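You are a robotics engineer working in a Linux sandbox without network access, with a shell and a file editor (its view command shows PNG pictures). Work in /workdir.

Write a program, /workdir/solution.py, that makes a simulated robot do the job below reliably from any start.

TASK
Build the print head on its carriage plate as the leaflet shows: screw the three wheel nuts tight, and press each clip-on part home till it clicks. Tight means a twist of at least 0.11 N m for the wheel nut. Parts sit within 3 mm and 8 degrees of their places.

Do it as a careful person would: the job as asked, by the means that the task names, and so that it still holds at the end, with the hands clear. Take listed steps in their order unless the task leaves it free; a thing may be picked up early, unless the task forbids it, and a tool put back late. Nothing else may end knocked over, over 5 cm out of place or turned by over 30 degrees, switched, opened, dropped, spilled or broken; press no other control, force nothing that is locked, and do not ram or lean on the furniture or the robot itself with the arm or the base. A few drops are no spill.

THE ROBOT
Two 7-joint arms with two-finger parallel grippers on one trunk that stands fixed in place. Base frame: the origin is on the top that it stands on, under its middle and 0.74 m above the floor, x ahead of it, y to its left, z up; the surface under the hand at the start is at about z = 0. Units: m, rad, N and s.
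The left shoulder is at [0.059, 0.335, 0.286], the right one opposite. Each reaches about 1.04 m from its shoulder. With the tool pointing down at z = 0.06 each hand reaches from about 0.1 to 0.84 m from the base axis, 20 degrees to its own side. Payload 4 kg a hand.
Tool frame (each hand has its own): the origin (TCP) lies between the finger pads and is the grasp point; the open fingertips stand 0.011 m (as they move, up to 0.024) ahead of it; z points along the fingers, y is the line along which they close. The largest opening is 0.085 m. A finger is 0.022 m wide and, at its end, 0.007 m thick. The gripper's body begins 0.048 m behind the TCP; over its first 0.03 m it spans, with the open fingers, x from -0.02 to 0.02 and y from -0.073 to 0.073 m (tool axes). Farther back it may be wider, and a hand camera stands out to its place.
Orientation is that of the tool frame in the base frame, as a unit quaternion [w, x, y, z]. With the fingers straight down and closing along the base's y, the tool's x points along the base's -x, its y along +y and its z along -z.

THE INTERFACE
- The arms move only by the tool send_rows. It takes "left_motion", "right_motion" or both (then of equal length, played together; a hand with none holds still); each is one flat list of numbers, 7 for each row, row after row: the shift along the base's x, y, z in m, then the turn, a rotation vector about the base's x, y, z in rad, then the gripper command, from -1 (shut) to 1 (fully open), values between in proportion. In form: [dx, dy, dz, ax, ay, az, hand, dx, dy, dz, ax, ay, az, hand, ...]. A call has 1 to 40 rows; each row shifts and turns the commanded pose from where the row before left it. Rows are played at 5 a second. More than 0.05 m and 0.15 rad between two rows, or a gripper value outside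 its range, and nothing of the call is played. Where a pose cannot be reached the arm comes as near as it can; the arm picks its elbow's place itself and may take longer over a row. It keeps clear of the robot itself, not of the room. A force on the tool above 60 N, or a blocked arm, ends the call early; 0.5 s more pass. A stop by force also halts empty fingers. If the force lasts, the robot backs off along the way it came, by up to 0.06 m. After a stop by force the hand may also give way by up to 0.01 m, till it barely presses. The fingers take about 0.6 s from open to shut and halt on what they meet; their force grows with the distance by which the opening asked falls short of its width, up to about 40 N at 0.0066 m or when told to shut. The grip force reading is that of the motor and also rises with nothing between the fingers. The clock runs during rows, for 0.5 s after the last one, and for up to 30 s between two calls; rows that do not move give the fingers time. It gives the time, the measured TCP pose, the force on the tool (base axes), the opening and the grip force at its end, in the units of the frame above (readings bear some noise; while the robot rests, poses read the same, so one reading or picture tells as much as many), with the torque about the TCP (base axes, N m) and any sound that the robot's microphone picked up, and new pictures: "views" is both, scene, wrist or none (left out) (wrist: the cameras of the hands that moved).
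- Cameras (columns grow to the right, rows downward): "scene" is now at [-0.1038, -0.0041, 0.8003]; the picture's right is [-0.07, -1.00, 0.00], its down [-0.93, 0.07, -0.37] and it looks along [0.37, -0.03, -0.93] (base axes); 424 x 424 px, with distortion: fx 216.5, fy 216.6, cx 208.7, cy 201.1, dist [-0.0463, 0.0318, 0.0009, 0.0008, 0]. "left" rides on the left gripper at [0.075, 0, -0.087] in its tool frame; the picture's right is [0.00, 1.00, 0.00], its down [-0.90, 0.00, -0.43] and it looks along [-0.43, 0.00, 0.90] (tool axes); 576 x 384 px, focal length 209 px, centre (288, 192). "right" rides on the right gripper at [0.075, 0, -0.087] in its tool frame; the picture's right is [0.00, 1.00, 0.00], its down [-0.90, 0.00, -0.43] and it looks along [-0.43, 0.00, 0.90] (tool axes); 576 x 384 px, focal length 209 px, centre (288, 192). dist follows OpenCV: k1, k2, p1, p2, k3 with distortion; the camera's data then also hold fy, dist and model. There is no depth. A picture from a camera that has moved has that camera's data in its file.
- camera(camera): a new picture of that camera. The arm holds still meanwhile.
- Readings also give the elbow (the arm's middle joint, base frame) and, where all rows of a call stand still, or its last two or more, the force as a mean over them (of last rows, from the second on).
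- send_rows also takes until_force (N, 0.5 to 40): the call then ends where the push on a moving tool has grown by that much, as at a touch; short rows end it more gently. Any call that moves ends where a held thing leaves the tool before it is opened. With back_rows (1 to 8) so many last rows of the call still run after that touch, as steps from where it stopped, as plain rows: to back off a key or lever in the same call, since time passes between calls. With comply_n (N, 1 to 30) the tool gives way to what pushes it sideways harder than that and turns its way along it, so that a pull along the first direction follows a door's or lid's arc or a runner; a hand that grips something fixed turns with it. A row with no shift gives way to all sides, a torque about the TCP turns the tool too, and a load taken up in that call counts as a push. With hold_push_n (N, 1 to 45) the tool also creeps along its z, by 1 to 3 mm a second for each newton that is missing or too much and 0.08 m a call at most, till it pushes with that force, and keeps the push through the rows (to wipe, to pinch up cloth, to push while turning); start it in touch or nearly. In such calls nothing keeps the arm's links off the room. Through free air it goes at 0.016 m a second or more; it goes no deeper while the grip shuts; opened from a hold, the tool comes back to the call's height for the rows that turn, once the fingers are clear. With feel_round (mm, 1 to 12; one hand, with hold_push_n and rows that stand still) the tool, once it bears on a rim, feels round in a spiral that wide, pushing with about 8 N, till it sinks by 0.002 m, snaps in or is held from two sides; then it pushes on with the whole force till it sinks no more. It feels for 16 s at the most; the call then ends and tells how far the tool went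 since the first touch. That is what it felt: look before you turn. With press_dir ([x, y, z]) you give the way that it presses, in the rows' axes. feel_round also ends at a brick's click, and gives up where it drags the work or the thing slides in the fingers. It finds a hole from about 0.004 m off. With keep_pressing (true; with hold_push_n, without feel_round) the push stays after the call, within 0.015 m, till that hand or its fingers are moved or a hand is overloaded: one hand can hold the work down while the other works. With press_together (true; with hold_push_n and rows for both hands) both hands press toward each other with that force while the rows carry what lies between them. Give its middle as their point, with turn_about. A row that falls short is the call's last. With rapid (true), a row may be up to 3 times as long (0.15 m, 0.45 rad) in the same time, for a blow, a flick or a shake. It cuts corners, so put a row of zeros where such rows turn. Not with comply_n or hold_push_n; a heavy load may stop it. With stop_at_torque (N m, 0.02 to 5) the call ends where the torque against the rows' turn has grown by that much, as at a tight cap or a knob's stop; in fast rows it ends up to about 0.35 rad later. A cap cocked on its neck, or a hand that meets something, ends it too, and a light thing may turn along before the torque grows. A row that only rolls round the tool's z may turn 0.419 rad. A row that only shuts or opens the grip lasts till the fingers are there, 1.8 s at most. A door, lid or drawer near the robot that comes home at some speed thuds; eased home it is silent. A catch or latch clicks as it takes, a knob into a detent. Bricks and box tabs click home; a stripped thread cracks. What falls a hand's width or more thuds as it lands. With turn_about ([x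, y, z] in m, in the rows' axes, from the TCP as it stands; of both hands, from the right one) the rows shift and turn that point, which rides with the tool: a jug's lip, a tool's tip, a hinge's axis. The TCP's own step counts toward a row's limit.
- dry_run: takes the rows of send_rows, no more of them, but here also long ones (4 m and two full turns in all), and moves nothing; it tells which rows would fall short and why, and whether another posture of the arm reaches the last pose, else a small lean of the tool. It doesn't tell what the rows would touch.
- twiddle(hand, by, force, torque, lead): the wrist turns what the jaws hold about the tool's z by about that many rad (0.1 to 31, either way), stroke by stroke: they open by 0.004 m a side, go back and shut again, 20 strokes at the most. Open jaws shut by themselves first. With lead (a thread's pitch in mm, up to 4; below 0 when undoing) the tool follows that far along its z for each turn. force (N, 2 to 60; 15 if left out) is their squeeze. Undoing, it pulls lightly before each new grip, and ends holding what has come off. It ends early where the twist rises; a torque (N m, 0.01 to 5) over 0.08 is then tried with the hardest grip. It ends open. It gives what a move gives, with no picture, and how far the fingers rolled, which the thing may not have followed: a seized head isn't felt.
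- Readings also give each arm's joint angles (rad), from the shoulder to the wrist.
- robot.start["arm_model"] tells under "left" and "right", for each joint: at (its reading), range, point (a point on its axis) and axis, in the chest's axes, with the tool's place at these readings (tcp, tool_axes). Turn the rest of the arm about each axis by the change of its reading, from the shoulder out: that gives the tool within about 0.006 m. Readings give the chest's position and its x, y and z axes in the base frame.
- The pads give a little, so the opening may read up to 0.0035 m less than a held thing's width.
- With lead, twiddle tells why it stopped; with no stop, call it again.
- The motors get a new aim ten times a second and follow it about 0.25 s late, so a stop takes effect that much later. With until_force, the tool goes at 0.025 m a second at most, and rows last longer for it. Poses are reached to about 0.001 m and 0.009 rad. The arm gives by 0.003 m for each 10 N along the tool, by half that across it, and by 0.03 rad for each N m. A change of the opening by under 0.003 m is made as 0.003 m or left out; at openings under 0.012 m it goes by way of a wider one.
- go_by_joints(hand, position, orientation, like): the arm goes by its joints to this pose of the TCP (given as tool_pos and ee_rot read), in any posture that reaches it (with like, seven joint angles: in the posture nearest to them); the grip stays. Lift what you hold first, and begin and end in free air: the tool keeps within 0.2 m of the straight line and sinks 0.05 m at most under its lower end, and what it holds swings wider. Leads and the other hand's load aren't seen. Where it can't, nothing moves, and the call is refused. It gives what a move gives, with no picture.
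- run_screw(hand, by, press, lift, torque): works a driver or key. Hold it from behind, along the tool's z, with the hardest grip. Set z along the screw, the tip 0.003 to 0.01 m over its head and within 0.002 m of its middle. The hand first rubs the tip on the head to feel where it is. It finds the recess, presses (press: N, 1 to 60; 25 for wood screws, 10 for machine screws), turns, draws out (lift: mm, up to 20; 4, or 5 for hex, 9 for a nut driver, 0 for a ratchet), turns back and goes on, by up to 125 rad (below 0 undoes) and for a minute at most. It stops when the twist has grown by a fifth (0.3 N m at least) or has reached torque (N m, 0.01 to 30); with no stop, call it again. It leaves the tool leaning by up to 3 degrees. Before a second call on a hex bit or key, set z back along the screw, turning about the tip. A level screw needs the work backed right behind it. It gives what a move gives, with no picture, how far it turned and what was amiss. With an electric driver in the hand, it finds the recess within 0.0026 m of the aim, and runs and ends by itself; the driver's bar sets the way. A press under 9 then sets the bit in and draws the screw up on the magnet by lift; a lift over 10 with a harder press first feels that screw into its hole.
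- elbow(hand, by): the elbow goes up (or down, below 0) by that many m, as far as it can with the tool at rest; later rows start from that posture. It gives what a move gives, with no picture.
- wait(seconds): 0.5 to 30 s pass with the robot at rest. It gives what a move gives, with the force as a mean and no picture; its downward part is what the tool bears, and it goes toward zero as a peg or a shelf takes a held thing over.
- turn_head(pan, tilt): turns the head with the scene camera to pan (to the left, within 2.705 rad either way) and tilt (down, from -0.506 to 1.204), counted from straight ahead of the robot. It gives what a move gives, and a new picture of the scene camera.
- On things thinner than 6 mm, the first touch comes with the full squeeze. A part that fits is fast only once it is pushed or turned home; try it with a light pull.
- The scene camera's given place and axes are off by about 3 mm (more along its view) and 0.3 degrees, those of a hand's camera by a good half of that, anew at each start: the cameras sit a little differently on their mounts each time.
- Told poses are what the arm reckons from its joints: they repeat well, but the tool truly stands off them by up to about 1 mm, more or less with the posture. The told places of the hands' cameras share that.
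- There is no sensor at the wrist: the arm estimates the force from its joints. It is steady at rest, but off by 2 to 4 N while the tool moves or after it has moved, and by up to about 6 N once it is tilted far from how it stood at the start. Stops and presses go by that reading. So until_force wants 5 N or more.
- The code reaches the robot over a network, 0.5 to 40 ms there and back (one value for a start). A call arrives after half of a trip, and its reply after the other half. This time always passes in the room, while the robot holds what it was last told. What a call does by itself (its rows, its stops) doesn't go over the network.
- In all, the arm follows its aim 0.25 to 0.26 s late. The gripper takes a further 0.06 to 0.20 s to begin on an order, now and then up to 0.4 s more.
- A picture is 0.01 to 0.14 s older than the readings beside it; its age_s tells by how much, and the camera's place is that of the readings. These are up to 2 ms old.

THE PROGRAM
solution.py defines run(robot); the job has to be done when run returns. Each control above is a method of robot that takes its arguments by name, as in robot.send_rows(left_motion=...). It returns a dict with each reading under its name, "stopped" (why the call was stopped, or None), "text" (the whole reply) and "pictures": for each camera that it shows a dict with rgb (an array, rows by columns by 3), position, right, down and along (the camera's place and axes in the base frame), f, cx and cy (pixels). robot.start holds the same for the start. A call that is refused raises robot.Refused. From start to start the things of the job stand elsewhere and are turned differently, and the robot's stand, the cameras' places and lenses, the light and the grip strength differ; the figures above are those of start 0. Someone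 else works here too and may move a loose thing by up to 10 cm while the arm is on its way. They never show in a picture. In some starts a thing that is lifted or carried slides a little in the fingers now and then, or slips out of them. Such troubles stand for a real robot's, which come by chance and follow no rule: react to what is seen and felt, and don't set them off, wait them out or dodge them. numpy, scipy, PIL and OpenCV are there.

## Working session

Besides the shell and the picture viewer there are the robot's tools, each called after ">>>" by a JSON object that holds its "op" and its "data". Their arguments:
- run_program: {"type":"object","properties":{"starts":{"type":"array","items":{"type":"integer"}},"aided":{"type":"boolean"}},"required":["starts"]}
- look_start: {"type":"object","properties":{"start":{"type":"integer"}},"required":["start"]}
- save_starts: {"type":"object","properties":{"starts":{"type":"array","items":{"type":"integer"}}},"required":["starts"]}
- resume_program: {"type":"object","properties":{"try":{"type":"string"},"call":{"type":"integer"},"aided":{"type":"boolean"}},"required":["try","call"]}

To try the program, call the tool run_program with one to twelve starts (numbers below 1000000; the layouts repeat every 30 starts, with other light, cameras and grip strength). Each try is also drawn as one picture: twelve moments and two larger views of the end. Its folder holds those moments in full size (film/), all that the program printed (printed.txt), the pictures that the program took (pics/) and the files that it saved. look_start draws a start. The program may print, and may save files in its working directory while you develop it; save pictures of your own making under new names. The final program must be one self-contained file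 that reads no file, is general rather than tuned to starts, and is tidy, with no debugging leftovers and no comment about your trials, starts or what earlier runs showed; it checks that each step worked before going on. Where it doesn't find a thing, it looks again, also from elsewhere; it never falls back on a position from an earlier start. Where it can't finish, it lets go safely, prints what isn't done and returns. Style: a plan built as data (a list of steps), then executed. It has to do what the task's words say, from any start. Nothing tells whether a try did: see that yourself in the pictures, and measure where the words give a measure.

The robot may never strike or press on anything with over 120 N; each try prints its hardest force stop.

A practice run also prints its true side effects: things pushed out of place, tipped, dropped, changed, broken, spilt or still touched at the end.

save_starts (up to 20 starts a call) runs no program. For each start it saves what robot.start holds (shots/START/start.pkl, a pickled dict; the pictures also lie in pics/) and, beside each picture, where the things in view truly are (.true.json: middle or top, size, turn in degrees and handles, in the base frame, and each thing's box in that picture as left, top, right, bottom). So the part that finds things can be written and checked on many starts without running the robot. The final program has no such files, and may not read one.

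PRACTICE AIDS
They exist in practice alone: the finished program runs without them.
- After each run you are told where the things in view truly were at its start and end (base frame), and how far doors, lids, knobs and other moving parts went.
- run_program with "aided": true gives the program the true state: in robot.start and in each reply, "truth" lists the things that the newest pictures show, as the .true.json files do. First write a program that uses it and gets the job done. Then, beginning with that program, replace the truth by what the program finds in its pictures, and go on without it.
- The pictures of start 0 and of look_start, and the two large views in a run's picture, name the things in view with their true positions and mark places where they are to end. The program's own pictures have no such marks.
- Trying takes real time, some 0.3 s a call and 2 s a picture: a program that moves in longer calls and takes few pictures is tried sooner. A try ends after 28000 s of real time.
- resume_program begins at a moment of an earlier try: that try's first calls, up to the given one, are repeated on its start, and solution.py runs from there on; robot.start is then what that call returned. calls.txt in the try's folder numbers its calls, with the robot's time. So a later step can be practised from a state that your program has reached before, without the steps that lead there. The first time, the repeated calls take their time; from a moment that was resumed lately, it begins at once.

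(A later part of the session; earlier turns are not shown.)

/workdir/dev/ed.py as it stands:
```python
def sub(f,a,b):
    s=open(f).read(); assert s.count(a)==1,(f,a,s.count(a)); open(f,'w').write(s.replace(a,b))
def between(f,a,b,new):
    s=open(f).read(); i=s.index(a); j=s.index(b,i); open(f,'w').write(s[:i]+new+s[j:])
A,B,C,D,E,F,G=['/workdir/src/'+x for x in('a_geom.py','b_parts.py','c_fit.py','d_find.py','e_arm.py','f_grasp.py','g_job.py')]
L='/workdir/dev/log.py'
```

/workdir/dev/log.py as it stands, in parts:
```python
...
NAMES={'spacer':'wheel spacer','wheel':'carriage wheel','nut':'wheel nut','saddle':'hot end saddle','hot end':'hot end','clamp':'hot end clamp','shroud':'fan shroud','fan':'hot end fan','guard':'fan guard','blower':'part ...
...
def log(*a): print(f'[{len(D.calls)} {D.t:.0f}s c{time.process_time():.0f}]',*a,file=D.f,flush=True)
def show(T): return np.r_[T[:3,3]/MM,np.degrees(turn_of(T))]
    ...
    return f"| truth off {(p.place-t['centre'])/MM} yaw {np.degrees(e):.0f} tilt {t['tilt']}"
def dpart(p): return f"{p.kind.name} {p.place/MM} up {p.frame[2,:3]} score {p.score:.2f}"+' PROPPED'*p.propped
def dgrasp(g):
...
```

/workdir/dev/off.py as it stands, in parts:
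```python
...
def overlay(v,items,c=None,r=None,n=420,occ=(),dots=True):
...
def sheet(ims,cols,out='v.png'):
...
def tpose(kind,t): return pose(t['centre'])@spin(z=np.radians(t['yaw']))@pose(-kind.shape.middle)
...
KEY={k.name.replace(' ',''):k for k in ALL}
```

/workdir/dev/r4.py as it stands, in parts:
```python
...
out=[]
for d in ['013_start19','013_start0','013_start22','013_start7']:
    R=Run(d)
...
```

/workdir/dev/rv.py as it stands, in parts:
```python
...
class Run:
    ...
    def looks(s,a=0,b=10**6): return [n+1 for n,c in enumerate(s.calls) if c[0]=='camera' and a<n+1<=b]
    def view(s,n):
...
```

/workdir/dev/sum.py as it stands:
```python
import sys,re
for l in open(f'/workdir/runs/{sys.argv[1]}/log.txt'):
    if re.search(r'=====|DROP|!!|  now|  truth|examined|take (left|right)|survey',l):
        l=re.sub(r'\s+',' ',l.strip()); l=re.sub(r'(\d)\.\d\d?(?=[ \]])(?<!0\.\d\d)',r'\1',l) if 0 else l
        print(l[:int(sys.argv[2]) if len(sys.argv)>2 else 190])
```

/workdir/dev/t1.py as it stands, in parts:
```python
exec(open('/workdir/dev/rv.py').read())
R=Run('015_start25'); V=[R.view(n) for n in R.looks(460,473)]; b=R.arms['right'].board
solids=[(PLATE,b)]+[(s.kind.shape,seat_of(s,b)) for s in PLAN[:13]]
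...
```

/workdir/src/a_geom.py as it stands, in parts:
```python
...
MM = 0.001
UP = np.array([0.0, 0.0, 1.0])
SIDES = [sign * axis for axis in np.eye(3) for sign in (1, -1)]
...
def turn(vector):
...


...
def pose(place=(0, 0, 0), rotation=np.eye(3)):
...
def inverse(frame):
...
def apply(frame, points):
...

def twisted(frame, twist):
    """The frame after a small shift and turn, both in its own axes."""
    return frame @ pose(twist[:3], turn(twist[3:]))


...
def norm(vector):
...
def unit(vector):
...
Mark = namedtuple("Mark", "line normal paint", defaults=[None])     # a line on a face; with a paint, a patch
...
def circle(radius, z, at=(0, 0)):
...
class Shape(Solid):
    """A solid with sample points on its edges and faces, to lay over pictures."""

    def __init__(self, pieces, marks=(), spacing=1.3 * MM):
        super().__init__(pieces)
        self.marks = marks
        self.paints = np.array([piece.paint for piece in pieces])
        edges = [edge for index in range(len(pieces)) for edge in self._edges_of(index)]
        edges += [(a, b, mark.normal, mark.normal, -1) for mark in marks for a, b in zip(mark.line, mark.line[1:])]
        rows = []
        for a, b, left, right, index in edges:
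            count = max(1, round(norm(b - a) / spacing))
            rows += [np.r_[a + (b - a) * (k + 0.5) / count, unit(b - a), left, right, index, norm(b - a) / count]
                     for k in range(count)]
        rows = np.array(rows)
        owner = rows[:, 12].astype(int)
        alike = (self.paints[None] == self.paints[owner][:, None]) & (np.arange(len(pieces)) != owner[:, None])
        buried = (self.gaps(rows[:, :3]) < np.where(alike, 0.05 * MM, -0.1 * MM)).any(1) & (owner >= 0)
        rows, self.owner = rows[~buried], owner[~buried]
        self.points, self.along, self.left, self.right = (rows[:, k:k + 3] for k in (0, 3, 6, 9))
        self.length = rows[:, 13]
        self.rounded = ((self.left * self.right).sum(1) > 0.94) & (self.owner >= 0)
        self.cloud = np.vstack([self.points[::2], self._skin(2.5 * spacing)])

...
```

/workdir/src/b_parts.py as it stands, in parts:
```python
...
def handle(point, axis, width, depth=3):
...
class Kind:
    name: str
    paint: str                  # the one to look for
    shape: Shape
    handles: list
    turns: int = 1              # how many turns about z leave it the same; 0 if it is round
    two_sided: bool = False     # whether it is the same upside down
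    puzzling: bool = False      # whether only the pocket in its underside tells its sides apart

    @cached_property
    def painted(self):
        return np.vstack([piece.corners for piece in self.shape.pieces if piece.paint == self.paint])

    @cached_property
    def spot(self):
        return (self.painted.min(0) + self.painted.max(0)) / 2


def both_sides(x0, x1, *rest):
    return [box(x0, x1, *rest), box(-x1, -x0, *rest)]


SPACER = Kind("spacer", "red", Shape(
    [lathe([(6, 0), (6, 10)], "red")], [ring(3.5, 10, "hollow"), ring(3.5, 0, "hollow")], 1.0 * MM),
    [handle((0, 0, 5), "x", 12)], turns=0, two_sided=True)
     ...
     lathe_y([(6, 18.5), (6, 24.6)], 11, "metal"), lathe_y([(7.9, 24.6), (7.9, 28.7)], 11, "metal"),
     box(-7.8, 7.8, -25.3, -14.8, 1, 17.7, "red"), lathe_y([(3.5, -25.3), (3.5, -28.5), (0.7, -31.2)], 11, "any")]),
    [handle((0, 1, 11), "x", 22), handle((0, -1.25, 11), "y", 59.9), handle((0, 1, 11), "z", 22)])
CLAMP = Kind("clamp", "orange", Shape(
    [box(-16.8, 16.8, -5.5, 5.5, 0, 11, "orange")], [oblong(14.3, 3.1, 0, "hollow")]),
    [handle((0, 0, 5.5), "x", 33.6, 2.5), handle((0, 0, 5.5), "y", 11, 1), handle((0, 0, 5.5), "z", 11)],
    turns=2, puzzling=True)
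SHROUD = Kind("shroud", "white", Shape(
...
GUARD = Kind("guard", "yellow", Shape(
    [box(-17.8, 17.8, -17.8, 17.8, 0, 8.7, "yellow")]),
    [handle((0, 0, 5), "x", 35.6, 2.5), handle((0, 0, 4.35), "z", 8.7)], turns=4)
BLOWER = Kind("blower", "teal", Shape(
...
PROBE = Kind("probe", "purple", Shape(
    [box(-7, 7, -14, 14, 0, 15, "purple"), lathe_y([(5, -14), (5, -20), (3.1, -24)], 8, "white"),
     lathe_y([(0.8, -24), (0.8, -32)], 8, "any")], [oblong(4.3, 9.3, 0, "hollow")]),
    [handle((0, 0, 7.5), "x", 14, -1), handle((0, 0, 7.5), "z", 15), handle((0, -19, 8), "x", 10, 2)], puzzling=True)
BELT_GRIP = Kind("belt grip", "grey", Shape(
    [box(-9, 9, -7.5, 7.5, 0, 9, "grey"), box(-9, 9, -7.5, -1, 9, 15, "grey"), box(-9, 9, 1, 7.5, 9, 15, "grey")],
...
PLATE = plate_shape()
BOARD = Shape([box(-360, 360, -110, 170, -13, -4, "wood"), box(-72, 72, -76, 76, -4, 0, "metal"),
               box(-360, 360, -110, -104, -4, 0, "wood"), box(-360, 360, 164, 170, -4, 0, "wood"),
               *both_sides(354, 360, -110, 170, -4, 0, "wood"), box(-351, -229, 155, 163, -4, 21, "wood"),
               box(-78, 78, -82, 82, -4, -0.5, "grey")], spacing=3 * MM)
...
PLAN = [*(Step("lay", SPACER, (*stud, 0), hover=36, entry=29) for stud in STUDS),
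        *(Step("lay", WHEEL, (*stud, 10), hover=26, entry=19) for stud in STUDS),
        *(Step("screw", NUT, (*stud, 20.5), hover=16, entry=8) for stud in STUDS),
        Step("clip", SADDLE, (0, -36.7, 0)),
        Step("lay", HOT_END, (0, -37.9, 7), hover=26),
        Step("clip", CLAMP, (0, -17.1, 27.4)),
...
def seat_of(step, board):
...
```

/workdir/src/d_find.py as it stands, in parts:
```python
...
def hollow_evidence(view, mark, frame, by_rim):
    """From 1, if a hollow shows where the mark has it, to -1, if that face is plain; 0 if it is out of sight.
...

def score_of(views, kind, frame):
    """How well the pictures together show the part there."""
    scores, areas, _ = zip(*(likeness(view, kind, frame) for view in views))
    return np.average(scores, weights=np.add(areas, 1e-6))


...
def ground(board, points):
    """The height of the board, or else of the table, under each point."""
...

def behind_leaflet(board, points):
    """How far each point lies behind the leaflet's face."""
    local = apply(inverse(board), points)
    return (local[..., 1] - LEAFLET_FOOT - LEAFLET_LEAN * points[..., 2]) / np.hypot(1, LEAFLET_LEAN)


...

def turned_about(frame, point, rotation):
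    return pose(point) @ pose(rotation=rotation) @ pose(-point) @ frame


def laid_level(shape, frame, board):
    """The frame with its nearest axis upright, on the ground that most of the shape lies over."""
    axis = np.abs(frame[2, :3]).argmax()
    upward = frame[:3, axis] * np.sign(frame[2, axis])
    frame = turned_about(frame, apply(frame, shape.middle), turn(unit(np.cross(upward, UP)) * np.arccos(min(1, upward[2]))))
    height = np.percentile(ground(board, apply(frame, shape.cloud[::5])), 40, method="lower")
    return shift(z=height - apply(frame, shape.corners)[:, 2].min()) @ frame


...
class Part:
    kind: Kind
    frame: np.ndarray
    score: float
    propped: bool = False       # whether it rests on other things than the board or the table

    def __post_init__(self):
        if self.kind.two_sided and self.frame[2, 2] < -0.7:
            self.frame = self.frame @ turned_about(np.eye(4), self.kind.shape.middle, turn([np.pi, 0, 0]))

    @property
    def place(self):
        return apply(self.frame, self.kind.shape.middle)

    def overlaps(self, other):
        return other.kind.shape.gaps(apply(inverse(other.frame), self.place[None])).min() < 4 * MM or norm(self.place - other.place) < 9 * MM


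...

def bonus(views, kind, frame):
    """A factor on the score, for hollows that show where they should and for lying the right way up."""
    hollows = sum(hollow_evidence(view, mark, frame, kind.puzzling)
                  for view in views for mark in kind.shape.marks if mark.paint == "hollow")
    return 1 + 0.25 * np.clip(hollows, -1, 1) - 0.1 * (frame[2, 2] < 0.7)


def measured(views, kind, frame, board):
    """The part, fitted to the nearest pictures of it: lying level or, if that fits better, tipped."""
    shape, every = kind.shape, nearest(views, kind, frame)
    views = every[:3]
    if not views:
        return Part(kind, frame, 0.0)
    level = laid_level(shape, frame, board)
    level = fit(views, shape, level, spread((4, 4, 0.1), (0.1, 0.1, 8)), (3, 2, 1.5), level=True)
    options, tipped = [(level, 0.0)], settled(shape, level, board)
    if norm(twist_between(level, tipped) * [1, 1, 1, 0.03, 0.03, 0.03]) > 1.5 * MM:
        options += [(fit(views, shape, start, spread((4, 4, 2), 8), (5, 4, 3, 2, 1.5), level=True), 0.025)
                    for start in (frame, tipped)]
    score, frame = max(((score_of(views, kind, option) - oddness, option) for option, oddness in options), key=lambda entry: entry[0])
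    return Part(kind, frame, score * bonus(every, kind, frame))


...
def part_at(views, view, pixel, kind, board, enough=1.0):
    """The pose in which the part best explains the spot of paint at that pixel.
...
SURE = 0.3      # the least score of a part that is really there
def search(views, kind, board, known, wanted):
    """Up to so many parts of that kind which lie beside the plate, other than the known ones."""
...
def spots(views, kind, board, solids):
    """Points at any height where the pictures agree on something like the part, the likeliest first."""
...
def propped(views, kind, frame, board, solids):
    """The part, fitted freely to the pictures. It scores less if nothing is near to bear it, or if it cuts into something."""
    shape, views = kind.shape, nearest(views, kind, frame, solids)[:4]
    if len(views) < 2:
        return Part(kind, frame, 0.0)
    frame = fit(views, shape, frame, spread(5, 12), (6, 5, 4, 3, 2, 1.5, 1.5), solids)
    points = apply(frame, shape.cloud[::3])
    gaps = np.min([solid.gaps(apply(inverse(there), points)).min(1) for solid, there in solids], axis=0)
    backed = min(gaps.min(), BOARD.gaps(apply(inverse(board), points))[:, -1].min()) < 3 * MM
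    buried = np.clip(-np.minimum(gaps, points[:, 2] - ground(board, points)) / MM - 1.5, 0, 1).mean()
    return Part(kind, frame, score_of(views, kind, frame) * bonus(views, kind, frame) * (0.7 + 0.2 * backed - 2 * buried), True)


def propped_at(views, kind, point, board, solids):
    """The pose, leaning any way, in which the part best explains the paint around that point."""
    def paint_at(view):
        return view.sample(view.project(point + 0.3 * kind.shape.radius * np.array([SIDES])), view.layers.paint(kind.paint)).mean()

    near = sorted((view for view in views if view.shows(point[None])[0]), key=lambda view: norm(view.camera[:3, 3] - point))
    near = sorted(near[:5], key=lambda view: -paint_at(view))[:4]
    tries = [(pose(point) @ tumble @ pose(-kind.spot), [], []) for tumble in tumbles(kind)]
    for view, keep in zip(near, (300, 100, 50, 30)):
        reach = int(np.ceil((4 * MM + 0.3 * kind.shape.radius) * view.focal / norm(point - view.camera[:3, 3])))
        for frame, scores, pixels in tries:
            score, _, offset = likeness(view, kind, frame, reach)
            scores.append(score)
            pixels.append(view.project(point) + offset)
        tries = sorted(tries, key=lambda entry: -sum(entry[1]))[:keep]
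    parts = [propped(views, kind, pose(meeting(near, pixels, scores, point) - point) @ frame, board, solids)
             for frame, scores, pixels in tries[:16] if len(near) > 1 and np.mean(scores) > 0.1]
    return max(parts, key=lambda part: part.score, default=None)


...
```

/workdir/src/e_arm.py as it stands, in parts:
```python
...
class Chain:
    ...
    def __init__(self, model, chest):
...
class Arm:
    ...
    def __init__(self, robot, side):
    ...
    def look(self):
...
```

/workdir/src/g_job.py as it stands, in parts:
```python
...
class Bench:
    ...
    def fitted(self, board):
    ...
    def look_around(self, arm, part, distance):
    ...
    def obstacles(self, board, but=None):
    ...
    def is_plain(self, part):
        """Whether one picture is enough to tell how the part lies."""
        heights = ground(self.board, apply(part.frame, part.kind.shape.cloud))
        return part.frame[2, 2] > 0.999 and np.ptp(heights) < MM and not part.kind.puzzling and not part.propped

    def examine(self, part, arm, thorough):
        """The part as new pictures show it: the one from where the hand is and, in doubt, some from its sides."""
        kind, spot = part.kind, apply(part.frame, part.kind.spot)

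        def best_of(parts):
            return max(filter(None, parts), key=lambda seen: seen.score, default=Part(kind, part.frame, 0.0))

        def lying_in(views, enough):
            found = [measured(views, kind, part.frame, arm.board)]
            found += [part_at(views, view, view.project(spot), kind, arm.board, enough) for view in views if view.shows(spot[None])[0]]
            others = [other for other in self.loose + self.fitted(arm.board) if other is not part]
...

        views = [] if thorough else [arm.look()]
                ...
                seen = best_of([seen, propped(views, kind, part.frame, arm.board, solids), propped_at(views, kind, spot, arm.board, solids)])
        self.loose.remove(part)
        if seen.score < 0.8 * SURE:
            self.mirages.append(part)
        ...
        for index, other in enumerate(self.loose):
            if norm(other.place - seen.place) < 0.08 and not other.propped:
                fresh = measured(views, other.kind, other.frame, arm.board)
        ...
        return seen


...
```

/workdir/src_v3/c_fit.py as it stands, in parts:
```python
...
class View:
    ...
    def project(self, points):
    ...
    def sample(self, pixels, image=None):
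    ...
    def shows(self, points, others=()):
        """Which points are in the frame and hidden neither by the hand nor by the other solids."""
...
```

View /workdir/v.png

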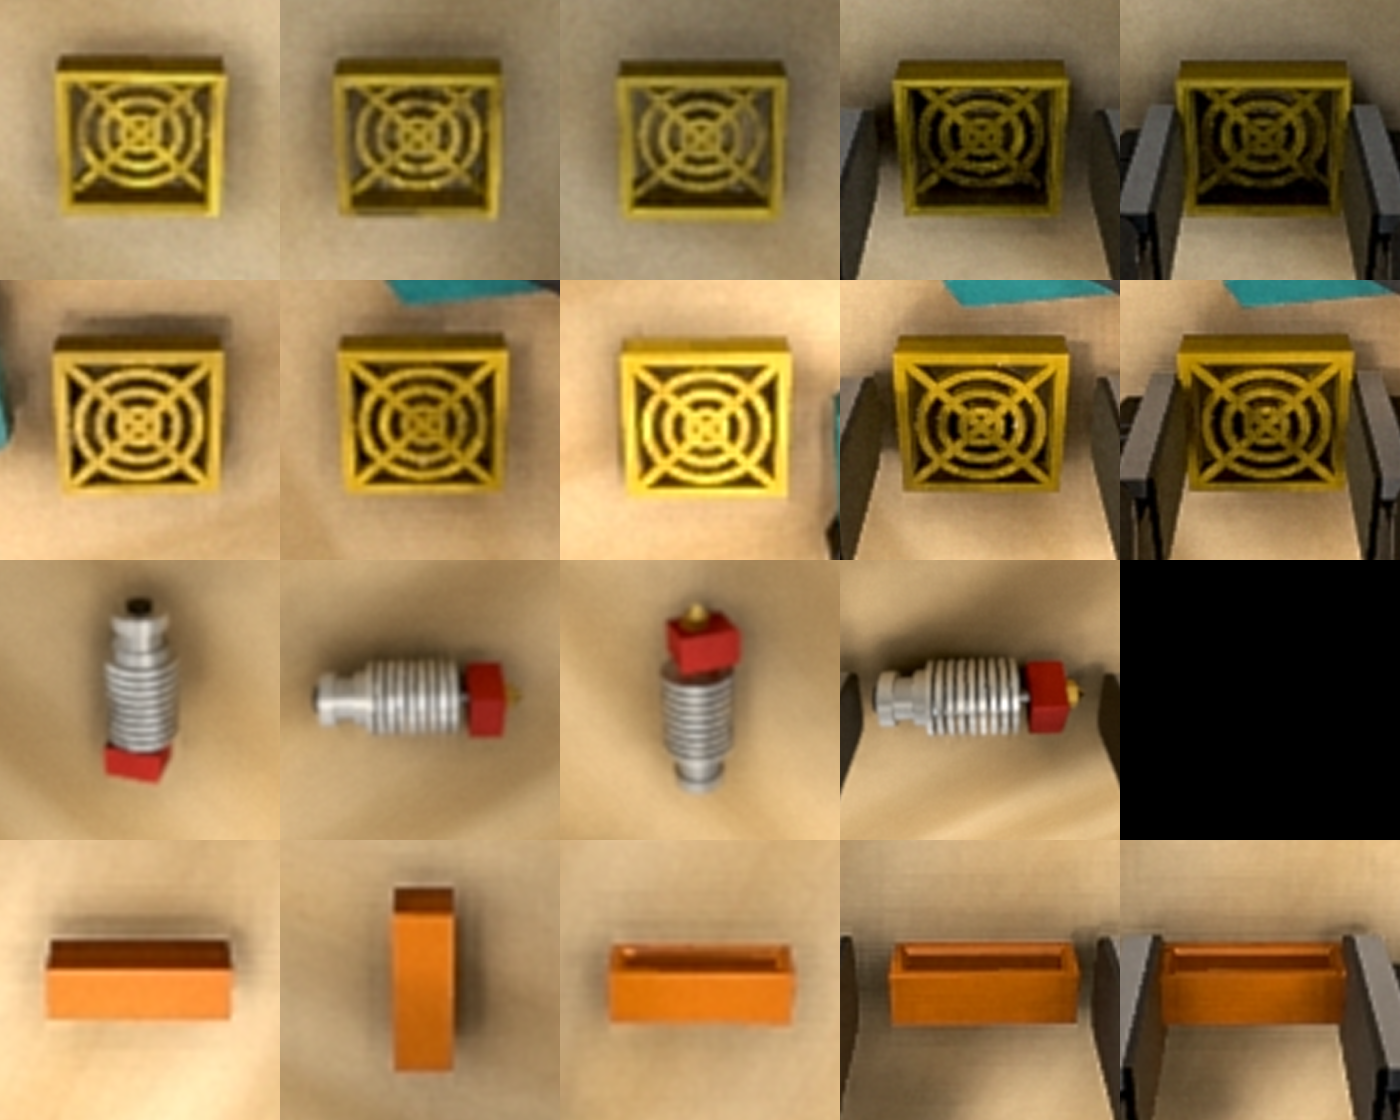

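```bash
cd /workdir
cat > dev/reg.py <<'EOF'
"""Regression set: every thorough examine of the logged runs. cases() -> (R, line, kind, views, truth, step)"""
exec(open('/workdir/dev/rv.py').read())
def cases(runs,kinds=None):
    for r in runs:
        R=Run(r); step=0
        for i,l in enumerate(R.log):
            if m:=re.search(r'===== (\d+)',l): step=int(m[1])
            if (m:=re.search(r'examined (.*?) \[(.*?)\]',l)) and (k:=re.search(r'looked around (\d)',R.log[i-1])):
                kind=KEY[m[1].replace(' ','')]
                if kinds and kind not in kinds: continue
                n=int(l[1:].split()[0]); place=np.array(m[2].split(),float)*MM; V=[R.view(x) for x in R.looks(0,n)[-int(k[1]):]]
                ts=[t for v in V for t in v.truth if t['name']==NAMES[kind.name]]
                if ts: yield R,n,kind,V,min(ts,key=lambda t:norm(place-t['centre'])),step,place
R16=['016_start31','016_start32','016_start34','016_start35']
R15=['014_start10','014_start14','014_start27','015_start15','015_start23','015_start25','015_start28','015_start29','013_start19','013_start0','013_start7','013_start22']
def tilt(F): return np.degrees(np.arccos(np.clip(F[2,2],-1,1)))
EOF
cat > dev/t2.py <<'EOF'
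exec(open('/workdir/dev/reg.py').read())
for R,n,k,V,t,step,place in cases(R16+R15,[CLAMP,PROBE]):
    b=V[0].arm.board; ps=[p for v in V[:2] if (p:=part_at(V,v,v.project(place),k,b))]; p=max(ps,key=lambda p:p.score)
    ax=np.eye(3)[0 if k is CLAMP else 1]; mid=k.shape.middle*(1,1,1) if k is CLAMP else np.array([0,0,7.5*MM]); out=[]
    for q in range(4):
        F=p.frame@turned_about(np.eye(4),mid,turn(q*np.pi/2*ax))
        out.append(f"{tilt(F):.0f}:"+','.join(f'{e:.1f}' for v in V if (e:=hollow_evidence(v,k.shape.marks[0],F,True))))
    print(R.d[-9:],n,k.name,'truth',t['tilt'],'OK ' if abs(tilt(p.frame)-t['tilt'])<20 else 'BAD',f'{p.score:.2f}',' | '.join(out))
EOF
export OPENBLAS_NUM_THREADS=1; python3 dev/t2.py
```

```text
6_start32 801 clamp truth 0 OK  0.79 0: | 90:-0.2 | 180:-1.0,-1.0,-1.0,-1.0 | 90:0.4
6_start32 818 clamp truth 90 BAD 0.81 0: | 90:0.7 | 180:-1.0,-1.0,-1.0,-1.0 | 90:-0.8
6_start32 838 clamp truth 152 OK  0.80 152:1.0,1.0,1.0,1.0 | 101:0.1,-1.0 | 28: | 79:
6_start32 855 clamp truth 90 OK  0.86 90:1.0 | 90:-1.0 | 90:-0.8 | 90:-0.8
6_start32 873 clamp truth 0 OK  0.79 0: | 90:-0.3 | 180:-1.0,-1.0,-1.0,-1.0 | 90:-1.0
6_start32 1520 probe truth 0 OK  0.66 0: | 90:-1.0 | 180:-1.0,-1.0,-1.0,-1.0 | 90:-1.0
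6_start32 1548 probe truth 0 OK  0.51 0: | 90:-0.2 | 180:-1.0,-0.5,-0.4,-1.0 | 90:1.0
6_start32 1567 probe truth 0 OK  0.67 0: | 90:-0.9 | 180:-1.0,-0.5,-1.0,-0.5 | 90:-1.0
6_start34 574 clamp truth 0 OK  0.81 0: | 90: | 180:-1.0,-1.0,-1.0,-1.0 | 90:-1.0
6_start34 591 clamp truth 0 OK  0.79 0: | 90:-0.9 | 180:-1.0,-1.0,-1.0,-1.0 | 90:-1.0
6_start34 619 clamp truth 0 OK  0.42 0: | 90:0.6 | 180:-1.0,-1.0,0.9,-0.7 | 90:1.0
6_start34 1096 probe truth 0 OK  0.58 0: | 90:-1.0 | 180:-1.0,-1.0,-1.0,-0.7 | 90:-0.9
6_start34 1116 probe truth 180 OK  0.71 180:1.0,1.0,1.0,1.0 | 90:-0.3 | 0: | 90:-1.0
6_start34 1133 probe truth 90 OK  0.63 90:0.9 | 90:-0.9 | 90:-0.9 | 90:-0.9
6_start34 1150 probe truth 0 OK  0.65 0: | 90:-0.9 | 180:-1.0,-0.4,-1.0,-1.0 | 90:-0.9
6_start35 815 clamp truth 0 OK  0.78 0: | 90: | 180:-1.0,-0.7,-1.0,-1.0 | 90:-0.5,-1.0,-0.4
6_start35 832 clamp truth 0 OK  0.75 0: | 90:-1.0 | 180:-1.0,-1.0,-1.0,-1.0 | 90:-1.0
6_start35 860 clamp truth 180 BAD 0.63 90:0.8 | 180:1.0,1.0,1.0,1.0 | 90:-0.8 | 0:
6_start35 881 clamp truth 90 BAD 0.77 0: | 90:1.0 | 180:-1.0,-1.0,-1.0,-1.0 | 90:-0.5
6_start35 930 clamp truth 90 OK  0.92 90:1.0 | 180:-1.0,-1.0,-1.0,-1.0 | 90:-1.0 | 0:
6_start35 948 clamp truth 0 OK  0.77 0: | 90:-0.7 | 180:-1.0,-1.0,-1.0,-1.0 | 90:-1.0
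6_start35 1254 probe truth 0 OK  0.67 0: | 90:-1.0 | 180:-1.0,-0.4,-1.0,-0.8 | 90:-0.7
6_start35 1274 probe truth 0 OK  0.66 0: | 90:-0.9 | 180:-1.0,-0.5,-1.0,-0.2 | 90:-0.5
4_start10 326 clamp truth 0 OK  0.84 0: | 90:-1.0 | 180:-1.0,-1.0,-1.0,-1.0 | 90:-1.0
4_start10 443 probe truth 0 OK  0.61 0: | 90:-0.5 | 180:-1.0,-0.1,-1.0,-1.0 | 90:-1.0
4_start10 457 probe truth 0 OK  0.44 0: | 90:-0.7 | 180:-1.0,-1.0,-0.4,-1.0 | 90:-1.0
4_start10 474 probe truth 0 OK  0.58 0: | 90:-1.0 | 180:-0.3,-1.0,-0.6,-1.0 | 90:-0.1
4_start10 492 probe truth 0 OK  0.66 0: | 90:-0.9 | 180:-1.0,-1.0,-1.0,0.0 | 90:-0.7
4_start14 303 clamp truth 0 BAD 0.91 90:1.0 | 180:-1.0,-1.0,-1.0,-1.0 | 90: | 0:
4_start14 320 clamp truth 0 OK  0.79 0: | 90:-0.7 | 180:-1.0,-1.0,-1.0,-1.0 | 90:-0.2
4_start14 432 probe truth 0 OK  0.65 0: | 90:-0.9 | 180:-1.0,-0.6,-1.0,-0.3 | 90:-0.9
4_start27 346 clamp truth 0 OK  0.79 0: | 90:-0.9 | 180:-1.0,-1.0,-1.0,-1.0 | 90:
4_start27 465 probe truth 0 OK  0.70 0: | 90:-1.0 | 180:0.0,-1.0,-1.0,-1.0 | 90:-0.6
5_start15 326 clamp truth 0 OK  0.77 0: | 90:-0.7,-0.7 | 180:-1.0,-1.0 | 90:
5_start15 343 clamp truth 0 OK  0.74 0: | 90:-0.7 | 180:-1.0,-1.0,-1.0,-1.0 | 90:-0.5
5_start15 488 probe truth 0 OK  0.66 0: | 90:-0.8 | 180:-0.1,-1.0,-1.0,-1.0 | 90:-0.8
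5_start23 404 clamp truth 0 OK  0.78 0: | 90:-1.0 | 180:-1.0,-1.0,-1.0,-1.0 | 90:-1.0
5_start23 572 probe truth 0 OK  0.64 0: | 90:-1.0 | 180:-0.5,-1.0,-1.0,-1.0 | 90:-0.8
5_start25 399 clamp truth 0 OK  0.72 0: | 90:-0.7 | 180:-1.0,-1.0,-1.0,-1.0 | 90:-1.0
5_start25 416 clamp truth 0 OK  0.76 0: | 90:-0.9 | 180:-1.0,-1.0,-1.0,-1.0 | 90:-1.0
5_start28 288 clamp truth 0 OK  0.71 0: | 90: | 180:-1.0,-1.0,-1.0,-1.0 | 90:-0.3,-1.0
5_start28 305 clamp truth 0 OK  0.78 0: | 90:-0.9 | 180:-1.0,-1.0,-1.0,-1.0 | 90:-1.0
5_start28 447 probe truth 0 OK  0.68 0: | 90:-0.8 | 180:-0.4,-1.0,-0.8,-1.0 | 90:
5_start28 464 probe truth 0 OK  0.67 0: | 90:-0.4 | 180:-1.0,-1.0,-1.0,-0.8 | 90:-0.6
5_start29 332 clamp truth 0 OK  0.75 0: | 90:-0.9,-0.6 | 180:-1.0,-1.0,-1.0,-1.0 | 90:
5_start29 351 clamp truth 0 OK  0.80 0: | 90:-0.9 | 180:-1.0,-1.0,-1.0,-1.0 | 90:-0.7
5_start29 456 probe truth 0 OK  0.64 0: | 90:-0.7 | 180:-0.4,-1.0,-0.5,-1.0 | 90:-0.8
3_start19 338 clamp truth 0 OK  0.75 0: | 90: | 180:-1.0,-0.9,-1.0,-1.0 | 90:-0.7,-0.5,-0.2
3_start19 355 clamp truth 0 OK  0.79 0: | 90:-0.9 | 180:-1.0,-1.0,-1.0,-1.0 | 90:-0.7
3_start19 376 clamp truth 0 OK  0.80 0: | 90:-0.7 | 180:-1.0,-1.0,-1.0,-1.0 | 90:-0.8
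3_start19 476 probe truth 90 BAD 0.66 0: | 90:-1.0 | 180:-1.0,-1.0,-1.0,-1.0 | 90:0.3
3_start19 501 probe truth 90 OK  0.78 90:1.0 | 0: | 90:-1.0 | 180:-1.0,-1.0,-1.0,-1.0
3_start19 526 probe truth 90 OK  0.81 90:1.0 | 0: | 90:-1.0 | 180:-1.0,-1.0,-1.0,-1.0
3_start19 537 probe truth 90 OK  0.80 90:1.0 | 0: | 90:-1.0 | 180:-1.0,-1.0,-1.0,-1.0
3_start19 562 probe truth 90 OK  0.76 90:1.0 | 0: | 90:-1.0 | 180:-1.0,-1.0,-1.0,-1.0
3_start19 581 probe truth 90 OK  0.60 90:1.0 | 90:0.3 | 90:0.3 | 90:-1.0
3_start19 598 probe truth 0 OK  0.68 0: | 90:-1.0 | 180:-0.6,-1.0,-0.5,-0.9 | 90:-0.9
13_start0 233 clamp truth 0 OK  0.70 0: | 90: | 180:-1.0,-1.0,-0.9,-1.0 | 90:-1.0
13_start0 250 clamp truth 0 OK  0.74 0: | 90:-1.0 | 180:-1.0,-1.0,-1.0,-1.0 | 90:-0.6
13_start0 382 probe truth 0 OK  0.67 0: | 90:-0.8 | 180:-0.5,-1.0,-0.5,-1.0 | 90:-0.9
13_start7 290 clamp truth 0 OK  0.80 0: | 90: | 180:-1.0,-0.9,-1.0,-1.0 | 90:0.1
13_start7 307 clamp truth 0 OK  0.73 0: | 90:-0.6 | 180:-1.0,-1.0,-1.0,-1.0 | 90:-0.9
13_start7 441 probe truth 0 OK  0.70 0: | 90:-0.9 | 180:-0.1,-1.0,-0.7,-1.0 | 90:-0.3
3_start22 263 clamp truth 0 OK  0.76 0: | 90: | 180:-1.0,-1.0,-1.0,-1.0 | 90:-0.9
3_start22 280 clamp truth 0 OK  0.80 0: | 90:-1.0 | 180:-1.0,-1.0,-1.0,-1.0 | 90:-1.0
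3_start22 392 probe truth 0 OK  0.63 0: | 90:-1.0 | 180:-0.5,-1.0,-0.9,-1.0 | 90:-1.0
```

```bash
cd /workdir && python3 - <<'EOF'
exec(open('dev/ed.py').read())
# shapes know the sides they can rest on
sub(A,'''    def __init__(self, pieces, marks=(), spacing=1.3 * MM):
        super().__init__(pieces)
        self.marks = marks
''','''    def __init__(self, pieces, marks=(), spacing=1.3 * MM, ups=SIDES):
        super().__init__(pieces)
        self.marks = marks
        self.ups = np.array(ups)        # the directions that may point up when it lies on flat ground
''')
sub(A,"def twisted(frame",'''def turned_about(frame, point, rotation):
    return pose(point) @ pose(rotation=rotation) @ pose(-point) @ frame


def twisted(frame''')
sub(D,'''def turned_about(frame, point, rotation):
    return pose(point) @ pose(rotation=rotation) @ pose(-point) @ frame


''','')
sub(D,'''    """The frame with its nearest axis upright, on the ground that most of the shape lies over."""
    axis = np.abs(frame[2, :3]).argmax()
    upward = frame[:3, axis] * np.sign(frame[2, axis])
''','''    """The frame in its nearest way of lying, on the ground that most of the shape lies over."""
    upward = frame[:3, :3] @ shape.ups[(shape.ups @ frame[2, :3]).argmax()]
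''')
sub(B,'''(0.7, -31.2)], 11, "any")]),''','''(0.7, -31.2)], 11, "any")],
    ups=unit(np.array([(0, 0, 1), (3, 0, 1), (-3, 0, 1), (0, 1, 0), (0, -1, 0)]))),''')
sub(B,'''    puzzling: bool = False      # whether only the pocket in its underside tells its sides apart
''','''    twins: tuple = ()           # turned frames in which its outline is the same; only details tell them apart
''')
sub(B,"def both_sides(",'''def rolled(axis, height, count):
    """The frames turned by equal steps about a level axis so many mm high."""
    return tuple(turned_about(np.eye(4), MM * height * UP, turn(2 * np.pi * k / count * np.eye(3)["xy".index(axis)]))
                 for k in range(1, count))


def both_sides(''')
sub(B,"    turns=2, puzzling=True)",'    turns=2, twins=rolled("x", 5.5, 4))')
sub(B,'''handle((0, -19, 8), "x", 10, 2)], puzzling=True)''','''handle((0, -19, 8), "x", 10, 2)],\n    twins=rolled("y", 7.5, 4))''')
sub(B,'''handle((0, 0, 4.35), "z", 8.7)], turns=4)''','''handle((0, 0, 4.35), "z", 8.7)], turns=4, twins=rolled("x", 4.35, 2))
GRILLE = MM * np.array([circle(radius, 8.3) for radius in (5.5, 7.8, 10, 12.3)])        # gap, bar, gap, bar''')
sub(D,'''def score_of(''','''def grille_evidence(view, frame):
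    """Near 1 if the guard's grille shows at the height where the frame has it, else near 0."""
    gaps, bars = np.log(view.sample(view.project(apply(frame, GRILLE))).max(2) + 5).reshape(2, 2, -1).mean((0, 2))
    return np.clip((bars - gaps) / 0.3, -1, 1)


def score_of(''')
between(D,"def bonus(","def measured",'''def judged(views, kind, frame, score, fallen=False):
    """The part in that frame or in a twin of it, whichever its details bear out, with the score adjusted for them
    and for lying the right way up."""
    def evidence(frame):
        hollows = sum(hollow_evidence(view, mark, frame, bool(kind.twins))
                      for view in views for mark in kind.shape.marks if mark.paint == "hollow")
        return hollows + sum(grille_evidence(view, frame) for view in views if kind is GUARD)

    frame = max([frame, *(frame @ twin for twin in kind.twins)], key=lambda frame: evidence(frame) + 0.45 * (frame[2, 2] > 0.7))
    return Part(kind, frame, score * (1 + 0.25 * np.clip(evidence(frame), -1, 1) - 0.1 * (frame[2, 2] < 0.98)), fallen)


''')
sub(D,"    return Part(kind, frame, score * bonus(every, kind, frame))","    return judged(every, kind, frame, score)")
sub(D,"    return Part(kind, frame, score_of(views, kind, frame) * bonus(views, kind, frame) * (0.7 + 0.2 * backed - 2 * buried), True)","    return judged(views, kind, frame, score_of(views, kind, frame) * (0.7 + 0.25 * backed - 2 * buried), True)")
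sub(D,"    propped: bool = False       # whether it rests on other things than the board or the table","    fallen: bool = False        # whether it may lie in any way and on anything")
open(D,'a').write('''

def confirmed(views, part, board, others, solids, enough):
    """The part as the pictures show it near its known pose. Unless it lies plainly on the ground, it may be propped."""
    kind, spot = part.kind, apply(part.frame, part.kind.spot)
    found = [measured(views, kind, part.frame, board)]
    found += [part_at(views, view, view.project(spot), kind, board, enough) for view in views if view.shows(spot[None])[0]]
    found = [seen for seen in found if seen and not any(seen.overlaps(other) for other in others)]
    if len(views) > 1 and (part.fallen or all(seen.score < SURE + 0.1 for seen in found)):
        found += [propped(views, kind, part.frame, board, solids), propped_at(views, kind, spot, board, solids)]
    return max(filter(None, found), key=lambda seen: seen.score, default=Part(kind, part.frame, 0.0))
''')
between(G,"        kind, spot = part.kind, apply(part.frame, part.kind.spot)\n\n        def best_of","        self.loose.remove(part)\n        if seen.score",'''        kind, solids = part.kind, self.obstacles(arm.board, part)
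        others = [other for other in self.loose + self.fitted(arm.board) if other is not part]
        views = [] if thorough else [arm.look()]
        seen = confirmed(views, part, arm.board, others, solids, SURE + 0.12)
        if thorough or seen.score > SURE / 2 and not (seen.score > SURE and self.is_plain(seen)):
            views += self.look_around(arm, part, 0.075)
            seen = confirmed(views, part, arm.board, others, solids, 1.0)
''')
sub(G,"and not part.kind.puzzling and not part.propped","and not part.kind.twins and not part.fallen")
sub(G,"and not other.propped:","and not other.fallen:")
sub(L,"p.propped","p.fallen")
EOF
cat > dev/t3.py <<'EOF'
exec(open('/workdir/dev/reg.py').read())
# all thorough examines: prior = general finder at the true place (fallen) 
kinds=[KEY[a] for a in sys.argv[2:]]; runs=R16 if sys.argv[1]=='16' else R15 if sys.argv[1]=='15' else sys.argv[1].split(',')
last=None; good=0
for R,n,k,V,t,step,place in cases(runs,kinds):
    if last and last[0]==R.d and last[1] is k and last[2]==t['tilt'] and norm(place-last[3])<0.03: continue
    last=(R.d,k,t['tilt'],place); b=V[0].arm.board; fit_=[Part(s.kind,seat_of(s,b),1) for s in PLAN[:step]]
    solids=[(PLATE,b)]+[(p.kind.shape,p.frame) for p in fit_]; t0=time.time()
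    c=np.array(t['centre']); P=[q for q in spots(V,k,b,solids)[:3] if norm(q-c)<0.045]
    prior=P and propped_at(V,k,P[0],b,solids)
    if not prior: print(R.d[-9:],n,k.name,'NO PRIOR',len(P)); continue
    p=confirmed(V,prior,b,fit_,solids,1.0); tt=t['tilt']; e=abs(tilt(p.frame)-tt); e=min(e,abs(tilt(p.frame)-180+tt)) if k.two_sided else e
    bad=e>6 or norm(p.place-c)>0.003
    if bad: print(R.d[-9:],n,k.name,'truth',tt,'got %.0f'%tilt(p.frame),'off',(p.place-c)/MM,f'{p.score:.2f}','PROP'*p.fallen,'prior %.0f %.2f'%(tilt(prior.frame),prior.score),'%.0fs'%(time.time()-t0),flush=True)
    else: good+=1
print('good',good)
EOF
export OPENBLAS_NUM_THREADS=1; (timeout 570 python3 dev/t3.py 16 guard hotend clamp > /tmp/a.txt 2>&1 & timeout 570 python3 dev/t3.py 16 spacer wheel nut fan > /tmp/b.txt 2>&1; wait); cat /tmp/a.txt /tmp/b.txt
```

```text
6_start32 1047 guard truth 166 got 24 off [-0.25 -1.16 -2.49] 0.35 PROP prior 14 0.36 15s
6_start34 829 guard truth 173 got 0 off [ 1.03  0.2  -2.62] 0.42  prior 167 0.38 13s
6_start31 217 spacer truth 0 got 90 off [ 0.45  0.4  -0.51] 0.61  prior 4 0.57 6s
6_start32 433 wheel truth 0 got 0 off [-1.2   0.99 -3.91] 0.70  prior 1 0.67 9s
6_start32 546 nut truth 0 got 7 off [-0.06  1.   -0.58] 0.70 PROP prior 9 0.70 8s
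6_start32 984 fan truth 90 got 142 off [ -2.09 -26.19  21.78] 0.00  prior 142 0.07 9s
6_start34 741 fan truth 9 got 0 off [ 0.55  0.69 -1.87] 0.58  prior 9 0.55 14s
6_start35 323 wheel NO PRIOR 0
6_start35 1048 fan truth 90 got 180 off [ 49.96   3.44 -12.42] 0.00  prior 180 0.00 7s
6_start35 1065 fan NO PRIOR 0
good 43
```

```bash
cd /workdir && python3 - <<'EOF'
exec(open('dev/ed.py').read())
sub(D,'''    gaps, bars = np.log(view.sample(view.project(apply(frame, GRILLE))).max(2) + 5).reshape(2, 2, -1).mean((0, 2))
    return np.clip((bars - gaps) / 0.3, -1, 1)''','''    gaps, bars = np.log(view.sample(view.project(apply(frame, GRILLE))) + 20).reshape(2, 2, -1, 3).mean((0, 2))
    return min(1, norm(bars - gaps) / 0.4)''')
between(D,"    backed = min(gaps.min()","def propped_at",'''    buried = np.clip(-np.minimum(gaps, points[:, 2] - ground(board, points)) / MM - 1.5, 0, 1).mean()
    borne = 1.0 if on_plate(board, points) else 0.92 if gaps.min() < 3 * MM else 0.7
    return judged(views, kind, frame, score_of(views, kind, frame) * (borne - 2 * buried), True)


''')
sub(D,"def behind_leaflet(",'''def on_plate(board, points):
    """Whether any of the points is over the plate or its jig."""
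    return BOARD.gaps(apply(inverse(board), points) * (1, 1, 0) - 2 * MM * UP)[:, -1].min() < MM


def behind_leaflet(''')
EOF
cat > dev/t4.py <<'EOF'
exec(open('/workdir/dev/reg.py').read())
for R,n,k,V,t,step,place in cases(R16+R15,[GUARD]):
    b=V[0].arm.board; solids=[(PLATE,b)]+[(s.kind.shape,seat_of(s,b)) for s in PLAN[:step]]
    p=propped(V,k,tpose(k,t),b,solids)
    print(R.d[-9:],n,t['tilt'],'%.0f'%tilt(p.frame),np.array([[grille_evidence(v,F) for v in V] for F in (p.frame,p.frame@k.twins[0])]).ravel())
for R,n,k,V,t,step,place in cases(['016_start31'],[SPACER]):
    if n!=217: continue
    b=V[0].arm.board
    for v in V:
        p=part_at(V,v,v.project(place),k,b); print(tilt(p.frame),p.score,p.place)
    p=measured(V,k,tpose(k,t),b); print(tilt(p.frame),p.score)
    sheet([overlay(v,[(k.shape,p.frame)],r=0.02,n=280) for v in V],4)
EOF
export OPENBLAS_NUM_THREADS=1; python3 dev/t4.py
```

```text
6_start32 1047 166 162 [0.35 0.83 0.3  0.24 0.09 0.34 0.39 0.23]
6_start32 1089 180 0 [0.78 0.96 0.65 0.96 0.08 0.18 0.28 0.13]
6_start32 1138 180 2 [0.88 0.8  0.77 0.78 0.07 0.43 0.69 0.16]
6_start32 1187 180 2 [0.62 0.94 0.81 0.93 0.25 0.34 0.16 0.08]
6_start32 1236 180 1 [0.82 0.59 0.86 0.75 0.11 0.31 0.26 0.18]
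6_start32 1285 180 1 [0.97 0.8  0.79 0.68 0.15 0.22 0.28 0.29]
6_start32 1334 180 0 [0.72 0.65 0.68 0.71 0.1  0.63 0.49 0.08]
6_start32 1384 180 2 [0.86 0.85 0.76 0.74 0.19 0.41 0.37 0.14]
6_start32 1433 180 1 [1.   0.81 0.66 0.76 0.16 0.21 0.19 0.22]
6_start34 829 173 12 [0.5  0.42 0.87 0.31 0.09 0.7  0.13 0.31]
6_start34 878 180 2 [0.93 0.92 0.99 0.66 0.16 0.04 0.06 0.15]
6_start34 927 180 1 [0.68 1.   0.98 0.98 0.13 0.08 0.07 0.04]
6_start34 976 180 1 [0.83 0.91 1.   0.62 0.07 0.03 0.14 0.2 ]
6_start34 994 0 0 [1.   1.   1.   1.   0.35 0.1  0.13 0.33]
6_start35 1121 0 2 [1.   1.   1.   1.   0.13 0.13 0.16 0.28]
6_start35 1135 0 1 [1.   1.   1.   1.   0.1  0.19 0.14 0.07]
6_start35 1149 0 1 [1.   1.   1.   1.   0.11 0.1  0.15 0.13]
0.0038893641360744 0.5770669850028094 [0.33 0.08 0.02]
88.83176832192743 0.5521087646651703 [0.33 0.08 0.02]
0.0038893642297824467 0.5770669850028094 [0.33 0.08 0.02]
0.0038893640423663515 0.5770669850028094 [0.33 0.08 0.02]
0.001731459269546434 0.582995572699632
```

```bash
cd /workdir && cat > dev/t4.py <<'EOF'
exec(open('/workdir/dev/reg.py').read())
ims=[]
for R,n,k,V,t,step,place in cases(R16,[GUARD]):
    if n not in (1089,878,994,829): continue
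    b=V[0].arm.board; solids=[(PLATE,b)]+[(s.kind.shape,seat_of(s,b)) for s in PLAN[:step]]
    p=propped(V,k,tpose(k,t),b,solids); print(n,t,show(p.frame),p.place/MM,p.score)
    G=Shape(k.shape.pieces,[Mark(GRILLE[1],UP),Mark(GRILLE[3],UP)])
    ims+=[overlay(v,[(G,p.frame)],r=0.026,n=280) for v in V[:2]]
sheet(ims,4)
EOF
export OPENBLAS_NUM_THREADS=1; python3 dev/t4.py
```

```text
1089 {'name': 'fan guard', 'centre': [0.4, 0.206, 0.014], 'size': [0.036, 0.036, 0.009], 'yaw': 36.0, 'tilt': 180, 'foot_top_z': [0.009, 0.018]} [400.39 205.28   9.08  -0.23  -0.16  35.91] [400.38 205.29  13.43] 0.6298330549220945
829 {'name': 'fan guard', 'centre': [0.256, -0.049, 0.02], 'size': [0.036, 0.036, 0.009], 'yaw': -19.0, 'tilt': 173, 'foot_top_z': [0.012, 0.027]} [257.91 -49.13  13.72   1.21 -12.24 -18.17] [256.99 -49.08  17.98] 0.5454060161543727
878 {'name': 'fan guard', 'centre': [0.416, -0.235, 0.014], 'size': [0.036, 0.036, 0.009], 'yaw': -137.0, 'tilt': 180, 'foot_top_z': [0.009, 0.018]} [ 416.73 -234.99    8.52    2.07    0.04 -137.46] [ 416.61 -235.04   12.87] 0.6168116177507965
994 {'name': 'fan guard', 'centre': [0.341, -0.177, 0.014], 'size': [0.036, 0.036, 0.009], 'yaw': 68.0, 'tilt': 0, 'foot_top_z': [0.009, 0.018]} [ 341.67 -176.56    8.33   -0.27   -0.29   68.53] [ 341.64 -176.56   12.68] 0.656808770027386
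```

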